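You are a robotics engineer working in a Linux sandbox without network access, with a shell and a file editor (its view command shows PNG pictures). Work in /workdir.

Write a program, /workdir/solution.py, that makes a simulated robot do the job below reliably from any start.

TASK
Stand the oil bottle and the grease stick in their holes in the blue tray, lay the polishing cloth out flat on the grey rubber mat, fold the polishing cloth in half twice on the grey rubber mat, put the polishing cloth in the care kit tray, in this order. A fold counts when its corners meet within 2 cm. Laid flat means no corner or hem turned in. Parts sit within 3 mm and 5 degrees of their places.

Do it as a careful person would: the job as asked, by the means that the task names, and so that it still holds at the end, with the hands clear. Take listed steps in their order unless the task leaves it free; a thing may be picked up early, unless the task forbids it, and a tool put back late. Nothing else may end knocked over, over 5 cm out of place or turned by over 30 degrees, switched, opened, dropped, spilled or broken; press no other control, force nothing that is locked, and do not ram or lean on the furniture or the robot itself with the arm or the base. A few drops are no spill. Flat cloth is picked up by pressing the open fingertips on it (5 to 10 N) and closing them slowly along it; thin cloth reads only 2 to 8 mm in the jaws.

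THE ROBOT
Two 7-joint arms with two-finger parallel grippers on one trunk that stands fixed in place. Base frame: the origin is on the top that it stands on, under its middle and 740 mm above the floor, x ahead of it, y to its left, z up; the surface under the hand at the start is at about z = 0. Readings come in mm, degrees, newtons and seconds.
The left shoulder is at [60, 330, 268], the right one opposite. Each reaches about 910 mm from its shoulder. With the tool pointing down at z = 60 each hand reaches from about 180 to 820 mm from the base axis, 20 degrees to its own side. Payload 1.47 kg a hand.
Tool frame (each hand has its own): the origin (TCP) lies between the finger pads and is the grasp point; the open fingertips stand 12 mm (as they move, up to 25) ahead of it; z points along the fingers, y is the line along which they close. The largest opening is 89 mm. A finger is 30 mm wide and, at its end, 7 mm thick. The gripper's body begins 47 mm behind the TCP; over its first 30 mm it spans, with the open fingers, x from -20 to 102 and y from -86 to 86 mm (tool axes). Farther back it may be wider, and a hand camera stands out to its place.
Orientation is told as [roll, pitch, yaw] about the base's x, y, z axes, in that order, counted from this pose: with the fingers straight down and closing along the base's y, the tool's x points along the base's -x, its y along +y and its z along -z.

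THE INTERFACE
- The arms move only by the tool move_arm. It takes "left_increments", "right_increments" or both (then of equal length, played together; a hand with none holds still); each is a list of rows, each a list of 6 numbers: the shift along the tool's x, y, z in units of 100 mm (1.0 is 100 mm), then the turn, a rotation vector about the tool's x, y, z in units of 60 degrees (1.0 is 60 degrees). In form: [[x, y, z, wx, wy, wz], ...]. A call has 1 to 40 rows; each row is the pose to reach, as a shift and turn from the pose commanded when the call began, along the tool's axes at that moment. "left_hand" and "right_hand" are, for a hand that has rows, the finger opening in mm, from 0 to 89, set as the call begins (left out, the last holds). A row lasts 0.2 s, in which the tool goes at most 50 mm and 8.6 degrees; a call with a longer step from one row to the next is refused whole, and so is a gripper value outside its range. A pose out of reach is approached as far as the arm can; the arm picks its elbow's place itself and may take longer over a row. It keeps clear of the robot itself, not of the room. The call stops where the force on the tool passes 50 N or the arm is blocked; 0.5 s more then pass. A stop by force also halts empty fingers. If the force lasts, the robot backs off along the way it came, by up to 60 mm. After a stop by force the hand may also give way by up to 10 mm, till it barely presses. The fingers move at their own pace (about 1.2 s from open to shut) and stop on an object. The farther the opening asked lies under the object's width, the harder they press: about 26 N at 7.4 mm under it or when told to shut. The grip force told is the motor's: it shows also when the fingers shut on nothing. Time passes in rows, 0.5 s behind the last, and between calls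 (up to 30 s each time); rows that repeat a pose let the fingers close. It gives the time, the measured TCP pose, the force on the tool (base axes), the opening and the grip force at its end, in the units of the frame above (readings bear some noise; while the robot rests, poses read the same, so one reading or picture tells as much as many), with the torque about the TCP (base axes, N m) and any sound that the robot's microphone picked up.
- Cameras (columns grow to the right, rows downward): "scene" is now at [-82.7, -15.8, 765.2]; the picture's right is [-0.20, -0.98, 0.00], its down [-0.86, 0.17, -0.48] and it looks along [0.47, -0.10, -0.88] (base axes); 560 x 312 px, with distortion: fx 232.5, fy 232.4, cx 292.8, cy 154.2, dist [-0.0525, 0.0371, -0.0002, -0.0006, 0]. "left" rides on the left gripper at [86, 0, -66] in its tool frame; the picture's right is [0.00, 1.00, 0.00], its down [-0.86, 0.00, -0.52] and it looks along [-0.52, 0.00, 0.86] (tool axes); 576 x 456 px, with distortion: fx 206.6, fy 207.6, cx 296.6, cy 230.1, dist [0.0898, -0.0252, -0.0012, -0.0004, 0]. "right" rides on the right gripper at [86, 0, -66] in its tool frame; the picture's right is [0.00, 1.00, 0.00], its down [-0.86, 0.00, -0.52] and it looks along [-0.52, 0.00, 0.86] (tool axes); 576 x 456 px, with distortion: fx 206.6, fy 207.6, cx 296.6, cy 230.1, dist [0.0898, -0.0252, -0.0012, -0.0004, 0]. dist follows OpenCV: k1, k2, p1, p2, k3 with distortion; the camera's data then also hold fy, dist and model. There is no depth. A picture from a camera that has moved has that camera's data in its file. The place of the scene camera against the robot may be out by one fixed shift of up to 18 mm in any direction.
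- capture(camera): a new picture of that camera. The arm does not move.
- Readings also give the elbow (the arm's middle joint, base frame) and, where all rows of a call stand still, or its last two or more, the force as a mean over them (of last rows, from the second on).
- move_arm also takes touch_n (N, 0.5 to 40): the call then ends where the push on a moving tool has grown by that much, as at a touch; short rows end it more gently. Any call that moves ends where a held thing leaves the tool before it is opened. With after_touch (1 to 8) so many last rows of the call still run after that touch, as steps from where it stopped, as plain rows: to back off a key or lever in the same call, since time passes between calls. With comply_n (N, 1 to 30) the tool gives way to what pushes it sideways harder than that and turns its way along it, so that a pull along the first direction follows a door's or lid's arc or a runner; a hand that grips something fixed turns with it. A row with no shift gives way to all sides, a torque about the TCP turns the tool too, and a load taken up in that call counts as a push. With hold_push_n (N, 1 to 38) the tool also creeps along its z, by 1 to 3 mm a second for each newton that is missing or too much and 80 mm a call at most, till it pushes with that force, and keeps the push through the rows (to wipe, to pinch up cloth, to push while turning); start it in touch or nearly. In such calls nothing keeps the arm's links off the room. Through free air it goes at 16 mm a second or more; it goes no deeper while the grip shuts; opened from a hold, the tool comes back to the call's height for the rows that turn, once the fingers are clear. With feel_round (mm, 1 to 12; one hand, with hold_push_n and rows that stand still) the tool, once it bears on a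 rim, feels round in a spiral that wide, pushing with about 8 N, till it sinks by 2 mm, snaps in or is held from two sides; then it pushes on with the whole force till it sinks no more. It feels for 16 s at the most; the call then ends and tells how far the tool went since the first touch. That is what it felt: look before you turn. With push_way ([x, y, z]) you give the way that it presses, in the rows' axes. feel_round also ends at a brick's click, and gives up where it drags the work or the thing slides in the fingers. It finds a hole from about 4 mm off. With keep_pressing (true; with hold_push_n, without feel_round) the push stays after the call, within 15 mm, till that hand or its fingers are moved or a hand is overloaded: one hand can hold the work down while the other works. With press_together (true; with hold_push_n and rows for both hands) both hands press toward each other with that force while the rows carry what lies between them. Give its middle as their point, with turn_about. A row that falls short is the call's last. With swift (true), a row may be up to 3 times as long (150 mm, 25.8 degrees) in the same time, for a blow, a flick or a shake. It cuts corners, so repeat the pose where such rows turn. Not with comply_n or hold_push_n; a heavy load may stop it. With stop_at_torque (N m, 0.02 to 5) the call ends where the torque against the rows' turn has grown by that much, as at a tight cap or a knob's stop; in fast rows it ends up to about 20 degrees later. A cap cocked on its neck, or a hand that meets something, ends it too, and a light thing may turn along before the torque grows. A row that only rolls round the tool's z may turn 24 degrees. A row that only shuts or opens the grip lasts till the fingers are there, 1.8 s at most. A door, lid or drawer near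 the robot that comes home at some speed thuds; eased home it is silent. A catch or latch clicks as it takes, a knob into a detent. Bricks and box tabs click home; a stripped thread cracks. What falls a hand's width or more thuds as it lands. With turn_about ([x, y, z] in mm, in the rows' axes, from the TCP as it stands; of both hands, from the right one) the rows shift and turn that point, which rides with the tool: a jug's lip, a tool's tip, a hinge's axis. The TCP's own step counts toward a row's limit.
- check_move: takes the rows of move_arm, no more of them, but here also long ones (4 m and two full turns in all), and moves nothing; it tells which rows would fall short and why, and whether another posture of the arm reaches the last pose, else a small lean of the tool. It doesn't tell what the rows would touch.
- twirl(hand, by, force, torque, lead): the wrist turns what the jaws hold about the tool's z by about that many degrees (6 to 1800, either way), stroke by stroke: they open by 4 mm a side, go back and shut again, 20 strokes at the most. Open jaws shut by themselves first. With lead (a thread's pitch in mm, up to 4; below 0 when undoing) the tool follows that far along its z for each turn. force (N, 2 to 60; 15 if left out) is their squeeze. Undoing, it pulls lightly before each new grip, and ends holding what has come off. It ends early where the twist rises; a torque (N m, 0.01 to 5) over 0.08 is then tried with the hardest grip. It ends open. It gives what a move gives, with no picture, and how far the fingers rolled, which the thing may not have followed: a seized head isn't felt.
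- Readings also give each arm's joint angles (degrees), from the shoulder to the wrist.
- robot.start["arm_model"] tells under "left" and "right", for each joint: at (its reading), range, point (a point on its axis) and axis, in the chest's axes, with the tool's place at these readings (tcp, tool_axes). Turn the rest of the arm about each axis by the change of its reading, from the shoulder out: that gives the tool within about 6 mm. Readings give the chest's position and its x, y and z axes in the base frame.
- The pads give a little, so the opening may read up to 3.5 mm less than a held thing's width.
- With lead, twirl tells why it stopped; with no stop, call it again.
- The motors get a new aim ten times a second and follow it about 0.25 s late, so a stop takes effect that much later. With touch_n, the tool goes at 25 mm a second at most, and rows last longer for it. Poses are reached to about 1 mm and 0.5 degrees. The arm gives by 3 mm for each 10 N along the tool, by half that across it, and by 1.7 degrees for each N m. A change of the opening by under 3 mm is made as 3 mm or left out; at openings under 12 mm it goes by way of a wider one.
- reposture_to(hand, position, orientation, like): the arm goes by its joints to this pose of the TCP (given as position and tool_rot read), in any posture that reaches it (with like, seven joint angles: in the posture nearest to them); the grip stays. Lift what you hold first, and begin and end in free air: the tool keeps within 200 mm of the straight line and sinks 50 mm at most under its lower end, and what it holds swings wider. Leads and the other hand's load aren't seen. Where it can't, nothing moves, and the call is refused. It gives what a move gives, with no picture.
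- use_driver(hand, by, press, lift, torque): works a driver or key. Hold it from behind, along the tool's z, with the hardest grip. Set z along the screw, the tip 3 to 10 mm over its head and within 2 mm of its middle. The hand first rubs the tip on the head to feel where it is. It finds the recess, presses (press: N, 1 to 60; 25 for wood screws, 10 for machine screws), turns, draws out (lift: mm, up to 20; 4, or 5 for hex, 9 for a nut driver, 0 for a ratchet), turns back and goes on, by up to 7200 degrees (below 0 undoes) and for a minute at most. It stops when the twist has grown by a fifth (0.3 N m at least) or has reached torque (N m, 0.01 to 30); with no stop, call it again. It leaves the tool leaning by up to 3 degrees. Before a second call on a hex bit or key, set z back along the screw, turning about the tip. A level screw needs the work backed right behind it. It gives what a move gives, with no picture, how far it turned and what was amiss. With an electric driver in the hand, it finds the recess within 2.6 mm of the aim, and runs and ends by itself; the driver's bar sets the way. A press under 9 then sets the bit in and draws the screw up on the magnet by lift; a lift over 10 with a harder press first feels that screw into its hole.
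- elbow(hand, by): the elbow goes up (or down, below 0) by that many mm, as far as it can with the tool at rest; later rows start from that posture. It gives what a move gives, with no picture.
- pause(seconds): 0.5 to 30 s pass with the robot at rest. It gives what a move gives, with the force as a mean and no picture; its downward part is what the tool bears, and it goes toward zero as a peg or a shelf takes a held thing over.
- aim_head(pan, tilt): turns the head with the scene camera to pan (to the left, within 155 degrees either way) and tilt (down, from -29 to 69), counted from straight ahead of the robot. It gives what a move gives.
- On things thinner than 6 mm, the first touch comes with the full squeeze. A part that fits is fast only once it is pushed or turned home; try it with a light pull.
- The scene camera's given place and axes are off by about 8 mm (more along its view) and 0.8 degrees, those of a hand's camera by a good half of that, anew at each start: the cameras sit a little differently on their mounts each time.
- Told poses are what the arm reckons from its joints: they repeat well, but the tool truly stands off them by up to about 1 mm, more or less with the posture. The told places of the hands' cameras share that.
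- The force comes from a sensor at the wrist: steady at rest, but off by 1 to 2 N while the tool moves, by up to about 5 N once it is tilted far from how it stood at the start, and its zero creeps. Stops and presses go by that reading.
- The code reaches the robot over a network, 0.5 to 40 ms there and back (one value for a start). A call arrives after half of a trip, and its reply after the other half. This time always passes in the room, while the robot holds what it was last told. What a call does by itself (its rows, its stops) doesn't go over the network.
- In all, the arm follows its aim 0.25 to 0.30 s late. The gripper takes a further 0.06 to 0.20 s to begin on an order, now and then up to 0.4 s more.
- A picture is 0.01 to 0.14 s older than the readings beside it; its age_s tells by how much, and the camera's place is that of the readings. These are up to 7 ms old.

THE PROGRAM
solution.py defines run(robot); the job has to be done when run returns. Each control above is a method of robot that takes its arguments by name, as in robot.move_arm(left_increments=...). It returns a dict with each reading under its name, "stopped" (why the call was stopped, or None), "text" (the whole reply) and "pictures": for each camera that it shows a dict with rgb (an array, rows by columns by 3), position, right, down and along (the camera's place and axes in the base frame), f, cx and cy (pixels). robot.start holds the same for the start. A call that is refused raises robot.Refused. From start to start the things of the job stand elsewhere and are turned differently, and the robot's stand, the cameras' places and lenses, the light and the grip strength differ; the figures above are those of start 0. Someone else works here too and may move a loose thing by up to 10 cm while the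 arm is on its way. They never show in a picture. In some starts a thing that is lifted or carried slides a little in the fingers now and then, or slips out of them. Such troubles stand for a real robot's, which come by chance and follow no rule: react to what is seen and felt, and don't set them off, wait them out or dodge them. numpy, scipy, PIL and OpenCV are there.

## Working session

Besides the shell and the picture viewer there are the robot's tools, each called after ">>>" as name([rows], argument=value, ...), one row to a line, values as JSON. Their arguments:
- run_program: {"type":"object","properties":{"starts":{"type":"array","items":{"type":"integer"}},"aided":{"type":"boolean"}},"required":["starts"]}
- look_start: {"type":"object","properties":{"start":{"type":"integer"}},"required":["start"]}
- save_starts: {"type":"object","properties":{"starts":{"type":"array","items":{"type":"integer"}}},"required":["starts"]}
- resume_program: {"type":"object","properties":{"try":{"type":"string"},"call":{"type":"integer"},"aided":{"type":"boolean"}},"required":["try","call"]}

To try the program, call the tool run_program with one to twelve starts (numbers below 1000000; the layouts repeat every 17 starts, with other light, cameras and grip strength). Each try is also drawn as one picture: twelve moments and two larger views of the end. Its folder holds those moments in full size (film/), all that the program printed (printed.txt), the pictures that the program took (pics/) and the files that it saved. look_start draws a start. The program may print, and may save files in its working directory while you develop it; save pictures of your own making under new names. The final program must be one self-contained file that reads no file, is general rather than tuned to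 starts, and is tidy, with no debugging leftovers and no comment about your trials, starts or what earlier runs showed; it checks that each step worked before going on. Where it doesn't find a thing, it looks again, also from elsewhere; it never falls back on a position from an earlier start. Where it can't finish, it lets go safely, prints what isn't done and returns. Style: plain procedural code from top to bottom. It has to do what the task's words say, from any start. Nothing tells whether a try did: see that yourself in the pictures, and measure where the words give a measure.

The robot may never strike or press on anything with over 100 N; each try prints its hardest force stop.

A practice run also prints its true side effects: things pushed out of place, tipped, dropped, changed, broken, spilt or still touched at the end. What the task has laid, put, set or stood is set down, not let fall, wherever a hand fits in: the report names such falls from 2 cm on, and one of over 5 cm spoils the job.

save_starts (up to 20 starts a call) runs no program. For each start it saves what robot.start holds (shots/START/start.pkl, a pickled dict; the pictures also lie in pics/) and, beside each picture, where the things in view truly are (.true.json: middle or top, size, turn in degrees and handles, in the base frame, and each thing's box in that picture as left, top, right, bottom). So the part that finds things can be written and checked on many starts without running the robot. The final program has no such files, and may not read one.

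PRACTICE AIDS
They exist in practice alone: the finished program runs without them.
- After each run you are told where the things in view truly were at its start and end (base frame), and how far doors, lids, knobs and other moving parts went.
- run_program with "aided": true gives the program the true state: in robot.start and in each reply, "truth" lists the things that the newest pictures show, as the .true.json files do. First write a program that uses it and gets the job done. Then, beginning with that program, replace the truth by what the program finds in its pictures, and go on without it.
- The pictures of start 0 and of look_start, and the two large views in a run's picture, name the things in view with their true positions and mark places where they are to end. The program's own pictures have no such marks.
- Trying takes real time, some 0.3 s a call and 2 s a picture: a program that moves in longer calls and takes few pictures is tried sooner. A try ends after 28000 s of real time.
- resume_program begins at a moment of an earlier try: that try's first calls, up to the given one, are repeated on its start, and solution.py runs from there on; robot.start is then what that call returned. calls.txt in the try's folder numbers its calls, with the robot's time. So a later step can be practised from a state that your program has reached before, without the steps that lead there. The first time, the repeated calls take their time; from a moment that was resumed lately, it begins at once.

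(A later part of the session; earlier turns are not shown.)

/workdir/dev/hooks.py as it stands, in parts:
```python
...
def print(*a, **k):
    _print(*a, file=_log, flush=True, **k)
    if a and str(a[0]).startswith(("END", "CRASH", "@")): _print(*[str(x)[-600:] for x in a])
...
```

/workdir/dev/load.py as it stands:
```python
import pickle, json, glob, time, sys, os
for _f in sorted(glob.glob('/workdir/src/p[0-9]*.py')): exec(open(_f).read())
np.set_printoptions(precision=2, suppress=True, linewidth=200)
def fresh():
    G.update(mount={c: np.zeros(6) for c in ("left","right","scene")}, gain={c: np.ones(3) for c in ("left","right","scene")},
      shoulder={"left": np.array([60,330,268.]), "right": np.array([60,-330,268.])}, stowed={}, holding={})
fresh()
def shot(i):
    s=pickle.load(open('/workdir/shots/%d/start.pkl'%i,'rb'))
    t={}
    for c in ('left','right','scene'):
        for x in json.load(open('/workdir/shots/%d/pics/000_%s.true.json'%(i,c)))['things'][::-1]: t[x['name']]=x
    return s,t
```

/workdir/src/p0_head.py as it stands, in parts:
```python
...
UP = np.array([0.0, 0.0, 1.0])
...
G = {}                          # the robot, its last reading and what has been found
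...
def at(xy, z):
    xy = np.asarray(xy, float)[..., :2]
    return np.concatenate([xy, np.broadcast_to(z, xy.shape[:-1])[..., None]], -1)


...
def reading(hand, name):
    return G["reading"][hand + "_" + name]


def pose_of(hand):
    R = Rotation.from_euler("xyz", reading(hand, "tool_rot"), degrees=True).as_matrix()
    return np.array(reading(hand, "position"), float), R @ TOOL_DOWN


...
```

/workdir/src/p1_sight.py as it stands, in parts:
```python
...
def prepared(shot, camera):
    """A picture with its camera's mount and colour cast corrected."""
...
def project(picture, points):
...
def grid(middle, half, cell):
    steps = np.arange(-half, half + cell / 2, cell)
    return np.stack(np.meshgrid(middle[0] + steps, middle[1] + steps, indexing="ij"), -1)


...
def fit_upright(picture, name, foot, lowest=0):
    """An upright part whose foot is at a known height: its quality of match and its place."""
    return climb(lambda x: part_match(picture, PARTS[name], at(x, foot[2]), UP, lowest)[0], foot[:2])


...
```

```bash
cd /workdir; for s in 27 6 7; do d=$(ls -d runs/039*start$s); echo $d; grep -B4 -A1 "held_offset raised" $d/log.txt | cut -c1-220; done
```

```text
runs/039_start27
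>> take_part (left, grease stick, [451.8 -36.3   3. ], [0. 0. 1.], [712.6 376.4   6. ], <(57, 4)>) -> ({pitch: 0, turned: 150, depth: 12, height: 43.00}, [451. -39.   3.], [0. 0. 1.]) (cpu 0.2, real 215)
  142.4 move_arm<carry | l [525.2 237.   73.2] [  0   0 139] F[0 0 0] g21.6/28  r [617 278  53] t0 g [524 238  40] t1
  143.4 move_arm<carry | l [525.9 236.7 100.9] [  0   0 138] F[0 0 0] g21.6/28  r [617 278  53] t0 g [525 237  68] t1
  PIC v022_l_insert_part-stow_part
!! held_offset raised the grease stick has slid in the fingers
  146.3 move_arm<set_down | l [526.7 237.7  67.7] [  0   0 139] F[0 0 1] g21.6/28 stopped in row 11 (left hand): the force on the tool changed by as much as was asked; the  r [617 278  53] t0 g [525 238  35] t1
runs/039_start6
>> take_part (left, grease stick, [412.  -35.9   3. ], [0. 0. 1.], [714.3 376.2   6. ], <(57, 4)>) -> ({pitch: 0, turned: 150, depth: 12, height: 43.00}, [412.  -35.6   3. ], [0. 0. 1.]) (cpu 0.2, real 207)
  144.9 move_arm<carry | l [513.8 219.4  72.4] [  0   0 136] F[0 0 0] g21.6/28  r [617 277  53] t0 g [525 209  36] t7
  145.9 move_arm<carry | l [513.4 219.9 101.3] [  0   0 136] F[0 0 0] g21.6/27  r [617 277  53] t0 g [524 210  65] t7
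  PIC v022_l_insert_part-stow_part
!! held_offset raised the grease stick has slid in the fingers
  148.5 move_arm<set_down | l [513.8 219.4  72.4] [  0   0 136] F[0 0 0] g21.6/28 stopped in row 10 (left hand): the force on the tool changed by as much as was asked; the  r [617 277  53] t0 g [525 210  36] t7
runs/039_start7
>> take_part (left, grease stick, [411.5 -77.    3. ], [0. 0. 1.], [714.9 376.2   6. ], <(55, 4)>) -> ({pitch: 0, turned: 150, depth: 12, height: 43.00}, [413.7 -76.4   3. ], [0. 0. 1.]) (cpu 0.3, real 202)
  138.2 move_arm<carry | l [516.4 211.   71. ] [  0   0 135] F[0 0 0] g21.6/28  r [617 277  53] t0 g [516 211  40] t0
  139.1 move_arm<carry | l [515.9 211.4 101.8] [  0   0 136] F[0 0 0] g21.6/28  r [617 277  53] t0 g [516 211  71] t0
  PIC v021_l_insert_part-stow_part
!! held_offset raised the grease stick has slid in the fingers
  142.0 move_arm<set_down | l [515.5 210.9  65.9] [  0   0 136] F[0 0 1] g21.6/27 stopped in row 11 (left hand): the force on the tool changed by as much as was asked; the  r [617 277  53] t0 g [515 211  35] t0
```

```bash
cd /workdir; cat > tmp/t1.py <<'E'
exec(open('/workdir/dev/load.py').read())
from PIL import Image
ims=[]
for f in sorted(glob.glob('runs/039*/v*insert_part*.pkl')+glob.glob('runs/039*/v*seat_part*.pkl')):
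    d=pickle.load(open(f,'rb')); G.update(d['G']); G['reading']=d['reading']
    pic=prepared(d['pic'],'left')
    g=reading('left','finger_gap')
    if g>40: continue
    name='grease stick' if g<26 else 'oil bottle'
    p,R=pose_of('left'); foot=p+12*R[:,2]-43*UP
    q,seen=fit_upright(pic,name,foot)
    print(f[5:40],name,round(q,2),seen-foot[:2], np.degrees(np.arccos(-R[2,2])).round())
    if name[0]=='g' and 'insert' in f and 'seat' not in f: ims.append(d['pic']['rgb'][200:400,200:400])
Image.fromarray(np.vstack([np.hstack(ims[:5]),np.hstack(ims[5:10])])).save('tmp/a.png')
E
python3 tmp/t1.py
```

```text
039_start2/v013_l_insert_part-stow_ oil bottle 0.94 [ 0.66 -1.47] 0.0
039_start2/v014_l_seat_part-insert_ oil bottle 0.92 [ 0.15 -1.13] 0.0
039_start2/v014_l_seat_part-insert_ oil bottle 0.92 [ 0.15 -1.13] 0.0
039_start2/v021_l_insert_part-stow_ grease stick 0.94 [ 0.13 -1.29] 0.0
039_start2/v022_l_seat_part-insert_ grease stick 0.95 [ 1.29 -1.17] 0.0
039_start2/v022_l_seat_part-insert_ grease stick 0.95 [ 1.29 -1.17] 0.0
039_start27/v014_l_insert_part-stow oil bottle 0.95 [-0.54  0.49] 0.0
039_start27/v015_l_seat_part-insert oil bottle 0.93 [-0.84  0.09] 0.0
039_start27/v015_l_seat_part-insert oil bottle 0.93 [-0.84  0.09] 0.0
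039_start27/v022_l_insert_part-stow grease stick 0.91 [ 8.92 -7.25] 0.0
039_start27/v028_l_insert_part-stow grease stick 0.96 [ 1.17 -0.94] 0.0
039_start27/v029_l_seat_part-insert grease stick 0.96 [ 1.3  -0.31] 0.0
039_start27/v029_l_seat_part-insert grease stick 0.96 [ 1.3  -0.31] 0.0
039_start4/v013_l_insert_part-stow_ oil bottle 0.94 [-1.04 -0.61] 0.0
039_start4/v014_l_seat_part-insert_ oil bottle 0.93 [-1.27 -0.76] 0.0
039_start4/v014_l_seat_part-insert_ oil bottle 0.93 [-1.27 -0.76] 0.0
039_start4/v022_l_insert_part-stow_ grease stick 0.92 [ 0.02 -1.14] 0.0
039_start4/v023_l_seat_part-insert_ grease stick 0.93 [ 0.39 -1.13] 0.0
039_start4/v023_l_seat_part-insert_ grease stick 0.93 [ 0.39 -1.13] 0.0
039_start5/v013_l_insert_part-stow_ oil bottle 0.96 [-1.09  0.68] 0.0
039_start5/v014_l_seat_part-insert_ oil bottle 0.95 [-1.3   0.02] 0.0
039_start5/v014_l_seat_part-insert_ oil bottle 0.95 [-1.3   0.02] 0.0
039_start5/v021_l_insert_part-stow_ grease stick 0.95 [ 0.45 -0.42] 0.0
039_start5/v022_l_seat_part-insert_ grease stick 0.98 [ 0.15 -0.46] 0.0
039_start5/v022_l_seat_part-insert_ grease stick 0.98 [ 0.15 -0.46] 0.0
039_start6/v013_l_insert_part-stow_ oil bottle 0.96 [-0.3  -0.54] 1.0
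039_start6/v014_l_seat_part-insert_ oil bottle 0.94 [-0.01  0.22] 0.0
039_start6/v014_l_seat_part-insert_ oil bottle 0.94 [-0.01  0.22] 0.0
039_start6/v022_l_insert_part-stow_ grease stick 0.94 [ 16.28 -15.38] 0.0
039_start6/v028_l_insert_part-stow_ grease stick 0.95 [ 2.69 -2.51] 0.0
039_start6/v029_l_seat_part-insert_ grease stick 0.96 [ 2.98 -1.24] 0.0
039_start6/v029_l_seat_part-insert_ grease stick 0.96 [ 2.98 -1.24] 0.0
039_start7/v013_l_insert_part-stow_ oil bottle 0.96 [0.85 1.27] 0.0
039_start7/v014_l_seat_part-insert_ oil bottle 0.93 [0.21 1.5 ] 0.0
039_start7/v014_l_seat_part-insert_ oil bottle 0.93 [0.21 1.5 ] 0.0
039_start7/v021_l_insert_part-stow_ grease stick 0.93 [ 6.27 -3.99] 0.0
039_start7/v026_l_insert_part-stow_ grease stick 0.95 [0.67 1.36] 0.0
039_start7/v027_l_seat_part-insert_ grease stick 0.97 [2.92 0.6 ] 1.0
039_start7/v027_l_seat_part-insert_ grease stick 0.97 [2.92 0.6 ] 1.0
039_start8/v013_l_insert_part-stow_ oil bottle 0.96 [1.74 1.48] 0.0
039_start8/v014_l_seat_part-insert_ oil bottle 0.94 [1.19 1.61] 0.0
039_start8/v014_l_seat_part-insert_ oil bottle 0.94 [1.19 1.61] 0.0
039_start8/v021_l_insert_part-stow_ grease stick 0.95 [1.73 1.08] 0.0
039_start8/v022_l_seat_part-insert_ grease stick 0.97 [1.57 1.31] 0.0
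039_start8/v022_l_seat_part-insert_ grease stick 0.97 [1.57 1.31] 0.0
039_start9/v014_l_insert_part-stow_ oil bottle 0.94 [-0.39 -1.23] 0.0
039_start9/v015_l_seat_part-insert_ oil bottle 0.92 [-0.86 -1.24] 0.0
039_start9/v015_l_seat_part-insert_ oil bottle 0.92 [-0.86 -1.24] 0.0
039_start9/v022_l_insert_part-stow_ grease stick 0.94 [ 1.7  -2.63] 0.0
039_start9/v023_l_seat_part-insert_ grease stick 0.95 [ 1.42 -1.94] 0.0
039_start9/v023_l_seat_part-insert_ grease stick 0.95 [ 1.42 -1.94] 0.0
```

View /workdir/tmp/a.png

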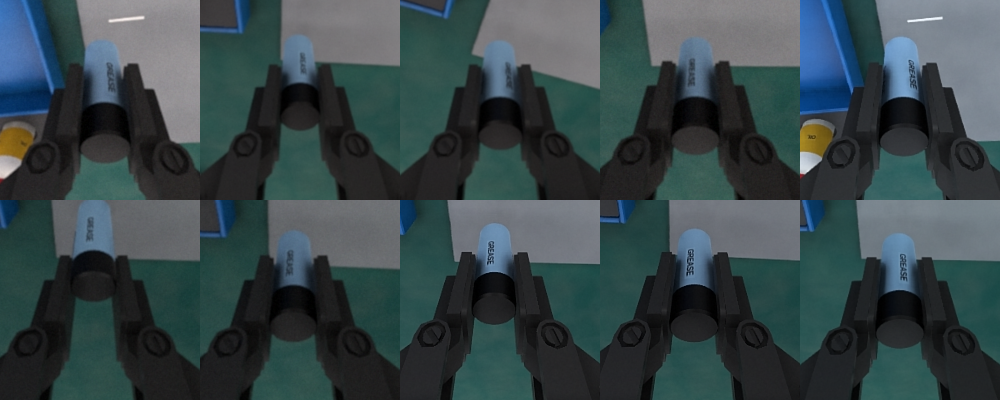

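```bash
cd /workdir; for f in e2 e3 e4; do echo "### $f"; cat dev/$f.py; done; cat runs/006_start0/printed.txt | cut -c1-200 | head -70; cat dev/tv.py
```

```text
### e2
def cl(tag):
    t = true("polishing cloth")
    print(tag, t and {k: t[k] for k in ("centre", "own_corners", "top_z", "lies_open")})

def run(robot):
    begin(robot)
    T=time.time()
    go("right", ([300, -560, 300], tool(-60)))
    c = np.array([211, -272, 1.0]); d = np.array([-0.15, 0.99, 0])
    p = c + 32 * d
    go("left", ([p[0], p[1]+60, 200], tool(-50)), ([p[0], p[1], 100], tool(-65)), grip=40)
    snap("left", "pre")
    go("left", [p[0], p[1], 45])
    r = go("left", [p[0], p[1], 10], step=5, touch_n=4); show("touch")
    r = fingers("left", 0, rows=8, hold_push_n=7); show("closed")
    snap("left", "closed")
    go("left", [p[0], p[1], 120], step=25); show("lift")
    snap("left", "lift"); cl("lift")
    go("left", [230, -170, 300], ([400, 30, 480], tool(0)), step=30, hold=4); show("high")
    print("real", time.time()-T)
    snap("left", "high"); cl("high")
    snap("scene", "high")
    go("right", ([400, -300, 280], tool(-40)), ([400, -300, 280], tool(-90, 0, 0)))
    show()
    go("right", ([400, -300, 280], Rot.from_euler("x", 100, degrees=True).as_matrix() @ tool(-90)))
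    show()
    snap("right", "high"); cl("high")
    print("real", time.time()-T)
### e3
def run(robot):
    begin(robot)
    T=time.time()
    c = cl("start")
    go2([([300, -50, 250], tool(20))], [([400, -380, 300], tool(-40))])
    p = c[2] * 0.6 + c[3] * 0.4
    p[:2] -= 5
    pinch("left", p, 10, z0=0)
    go("left", [p[0], p[1], 200], [300, -130, 400], step=40, hold=2); cl("hang"); sh("left")
    go("left", [330, -120, 330], ([480, 100, 100], tool(40)), [560, 200, 60], step=40); cl("laid"); sh("left")
    go("right", ([400, -80, 300], tool(-20)))
    snap("right", "laid1")
    c = cl("laid")
    pl = S["cmd"]["left"][0]
    k = np.argmax(np.linalg.norm(c[:, :2] - pl[:2], axis=1))
    A = c[k]; d = pl[:2] - A[:2]; L = np.linalg.norm(d); d /= L
    q = A[:2] + 22 * d
    yaw = pick_yaw("right", q, np.degrees(np.arctan2(d[1], d[0])) + 90)
    go("right", ([q[0], q[1], 150], tool(yaw)))
    pinch("right", q, yaw)
    snap("right", "pinched")
    m = np.array([450, 0]); 
    W = L - 70
    u = np.array([0.0, 1.0])
    def pair(m, z, W): return [np.r_[m + u * W / 2, z]], [np.r_[m - u * W / 2, z]]
    dy = 90 - np.degrees(np.arctan2(d[1], d[0]))
    Rl = tool(40 + dy); Rr = tool(yaw + dy)
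    a, b = pair(np.array([600, 0]), 340, W)
    go2([pl + [0, 0, 150], (a[0], Rl)], [np.r_[q, 180], (b[0], Rr)], step=40); cl("up"); sh("left"); sh("right")
    for i in range(8):
        W += 10
        r = go2(*pair(np.array([600, 0]), 340, W), hold=2)
        print(W, r["left_mean force"], r["right_mean force"], r["left_finger_gap"], r["right_finger_gap"])
        if abs(r["left_mean force"][1] - r["right_mean force"][1]) > 4: break
    snap("scene", "hang")
    a, b = pair(np.array([600, 0]), 310, W); a2, b2 = pair(np.array([330, 0]), 45, W)
    go2(a + a2, b + b2, step=30); cl("laid")
    snap("scene", "laid")
    fingers("left", 50)
    go("left", S["cmd"]["left"][0] + [0, 0, 100], ([480, 120, 300], tool(10)))
    snap("left", "laid"); cl("laid")
    print("real", time.time()-T)
### e4
def run(robot):
    begin(robot)
    T=time.time()
    pic = snap("left"); S["last"]["truth"] = S["truth"]
    c = cl("start")
    tip, d1, d2 = tip_near(outline(pic, [450, 0]), c[2])
    d = unit(d1 + d2); print(tip, d1, d2)
    q = c[2][:2] + 15 * d
    yaw = pick_yaw("left", q, ang(d) + 90)
    go("left", ([q[0], q[1], 150], tool(yaw)))
    pinch("left", q, yaw)
    snap("left", "pinched")
    u = dirv(45); v = dirv(-45); M = np.array([480, 4])
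    def pair(s, z, W): return np.r_[M + v * (s - 150) + u * W / 2, z], np.r_[M + v * (s - 150) - u * W / 2, z]
    W = 240
    a, b = pair(-70, 380, W)
    Rl = tool(pick_yaw("left", a, 180 + 0 + 90)); Rr = tool(pick_yaw("right", b, 90 + 90))
    print(yaw, rpy_of(Rl), rpy_of(Rr))
    go2([np.r_[q, 200], (a, Rl)], [pos("right") + [30, 30, 150], (b, Rr)], step=40); cl("up"); sh("left"); sh("right")
    for i in range(10):
        W += 10
        a, b = pair(-70, 380, W)
        r = go2([a], [b], hold=2)
        f = (np.array(r["right_mean force"]) - r["left_mean force"])[:2] @ u / 2
        print(W, round(f, 2), r["left_finger_gap"], r["right_finger_gap"])
        if f > 1.2: break
    cl("hang")
    snap("scene", "hang")
    W -= 8
    w = [pair(-70, 345, W), pair(0, 290, W), pair(280, 45, W), pair(295, 32, W)]
    go2([x[0] for x in w], [x[1] for x in w], step=30); cl("laid")
    snap("scene", "laid")
    go2([pos("left")], [pos("right")], grip={"left": 40, "right": 40}, hold=4); cl("open")
    go2([pos("left") + [0, 0, 60], pos("left") + [-100, 200, 250]], [pos("right") + [0, 0, 60], pos("right") + [-100, -150, 250]]); cl("up")
    look_at("left", M, name="laid"); cl("laid")
    print("real", time.time()-T)
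start t=46.7 corners [[335, -58, 4], [328, -189, 8], [511, 56, 4], [338, 120, 16]] top 41.0 open 0.38
[501.79917904  54.42600682] [-0.81381048  0.58113037] [-0.57692198 -0.81679926]
touch left t 52.9 [495.8, 54.7, 29.0] [0.1, -0.3, 99.5] F [-0.2, 0.2, 1.5] gap 40.0 0.3 stopped in row 4 (left hand): the force on the tool changed by as much
closed left t 54.6 [495.0, 52.4, 29.3] [0.3, -0.2, 99.3] F [-5.8, 0.1, 8.7] gap 2.2 25.5 
99.6177863211247 [ 0.  0. 90.] [0. 0. 0.]
up t=58.6 corners [[159, 56, 68], [240, 69, 346], [408, 244, 351], [405, 263, 34]] top 365.0 open 0.17
 left t 58.6 [407.2, 245.6, 376.4] [-0.3, 0.2, 90.6] F [0.2, -0.2, -0.1] gap 2.2 26.1 
 right t 58.6 [239.1, 73.7, 379.9] [0.1, 0.0, -0.2] F [0.1, -0.2, -0.3] gap 2.5 25.9 
250 -0.06 2.2 2.5
260 -0.23 2.2 2.5
270 0.02 2.2 2.5
280 0.04 2.2 2.5
290 0.56 2.2 2.5
300 5.53 2.2 2.5
hang t=66.5 corners [[170, 51, 66], [221, 50, 346], [427, 263, 351], [412, 254, 34]] top 366.0 open 0.12
laid t=70.9 corners [[242, 9, 4], [481, -207, 4], [686, 5, 4], [481, 238, 4]] top 17.0 open 0.99
open t=73.1 corners [[243, 8, 4], [479, -214, 4], [691, 1, 4], [481, 238, 4]] top 18.0 open 0.98
up t=76.3 corners [[243, 8, 4], [479, -214, 4], [704, 4, 4], [481, 238, 4]] top 17.0 open 0.99
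laid t=79.5 corners [[243, 8, 4], [479, -214, 4], [704, 4, 4], [481, 238, 4]] top 17.0 open 0.99
real 88.06493186950684
# tv.py out cols mid_x mid_y half res files...   top views (x up, y left) with true corners
import sys,os
exec(open('/workdir/dev/base0.py').read()); exec(open('/workdir/dev/vis0.py').read())
out,cols,mx,my,half,res=sys.argv[1],int(sys.argv[2]),sys.argv[3],sys.argv[4],float(sys.argv[5]),float(sys.argv[6])
ims=[]
for f in sys.argv[7:]:
    d=pickle.load(open(f,'rb')); pic=d['pic']
    tr=[t for t in d.get('truth') or [] if t['name']=='polishing cloth']
    mid=tr[0]['centre'][:2] if mx=='c' else (float(mx),float(my))
    im,org=topview(pic,mid,half,4,res)
    im=im[:,:,::-1].copy()
    if tr:
        for k,c in enumerate(tr[0]['own_corners']):
            p=((np.array(c[:2])-org)/res)[::-1]
            cv2.circle(im,(int(round(p[0])),int(round(p[1]))),5,[(0,0,255),(255,0,0),(255,0,255),(0,0,0)][k],1,cv2.LINE_AA)
    im=im[::-1,::-1].copy()
    lab=f.split('/')[-2]+' '+os.path.basename(f)[:-4]
    cv2.putText(im,lab,(3,12),0,0.45,(0,0,0),3);cv2.putText(im,lab,(3,12),0,0.45,(255,255,255),1)
    ims.append(im)
while len(ims)%cols: ims.append(np.zeros_like(ims[0]))
cv2.imwrite('/workdir/tmp/'+out+'.png',np.vstack([np.hstack(ims[k:k+cols]) for k in range(0,len(ims),cols)]))
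```

```bash
cd /workdir; cat > tmp/t2.py <<'E'
exec(open('/workdir/dev/load.py').read())
from PIL import Image
ims=[]
for i in range(17):
    s,t=shot(i)
    pic=prepared(s['pictures']['scene'],'scene')
    ground=grid((300,0),400,2.5)
    rc=project(pic,at(ground,5))
    im=np.stack([map_coordinates(pic['rgb'][...,k],rc,order=1) for k in range(3)],-1).astype(np.uint8).copy()
    c=t.get('polishing cloth')
    if c:
        for p in c['own_corners']: cv2.circle(im,tuple(np.int32((np.array(p[:2])-ground[0,0])/2.5)[::-1].tolist()),3,(255,0,0),1)
        if i==0: print(c)
        print(i,np.array(c['own_corners']).astype(int).tolist(),c['top_z'],c['lies_open'])
    ims.append(im[::-1,::-1])
ims.append(ims[0]*0)
Image.fromarray(np.vstack([np.hstack(ims[k:k+6]) for k in (0,6,12)])).save('tmp/a.png')
E
python3 tmp/t2.py
```

```text
{'name': 'polishing cloth', 'centre': [166.0, -133.0, 21.0], 'corners': [[311.0, -124.0, 13.0], [110.0, -49.0, 12.0], [59.0, -165.0, 2.0], [211.0, -272.0, 1.0]], 'top_z': 68.0, 'own_corners': [[68.0, -195.0, 1.0], [131.0, -88.0, 1.0], [266.0, -163.0, 1.0], [211.0, -272.0, 1.0]], 'lies_open': 0.29, 'box': [286, 152, 343, 223]}
0 [[68, -195, 1], [131, -88, 1], [266, -163, 1], [211, -272, 1]] 68.0 0.29
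1 [[26, -224, 1], [30, -101, 3], [213, -136, 1], [172, -257, 1]] 66.0 0.29
2 [[71, -188, 1], [102, -72, 1], [257, -110, 4], [263, -213, 1]] 70.0 0.3
3 [[175, -255, 1], [129, -136, 1], [291, -80, 1], [338, -200, 1]] 63.0 0.34
4 [[85, -235, 1], [143, -126, 1], [287, -209, 1], [263, -322, 1]] 66.0 0.32
5 [[69, -194, 1], [106, -78, 1], [282, -141, 6], [219, -255, 1]] 61.0 0.3
6 [[120, -215, 1], [166, -111, 1], [317, -199, 1], [258, -293, 1]] 68.0 0.3
7 [[94, -222, 1], [164, -114, 1], [308, -204, 1], [315, -289, 1]] 71.0 0.29
8 [[122, -221, 1], [141, -112, 1], [316, -171, 1], [338, -253, 1]] 56.0 0.29
9 [[154, -186, 1], [157, -67, 1], [311, -87, 4], [229, -199, 4]] 70.0 0.29
10 [[133, -238, 1], [137, -117, 1], [326, -133, 3], [357, -206, 1]] 56.0 0.31
11 [[162, -225, 1], [171, -105, 2], [330, -138, 4], [355, -232, 1]] 62.0 0.28
12 [[158, -224, 1], [161, -102, 3], [328, -138, 4], [303, -259, 1]] 63.0 0.32
13 [[119, -239, 1], [159, -120, 1], [309, -176, 1], [302, -289, 1]] 64.0 0.3
14 [[102, -232, 1], [133, -116, 1], [310, -154, 8], [319, -259, 10]] 58.0 0.3
15 [[20, -184, 1], [87, -81, 1], [232, -181, 1], [237, -277, 2]] 53.0 0.3
16 [[46, -236, 1], [29, -123, 3], [211, -136, 1], [266, -220, 1]] 67.0 0.29
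```

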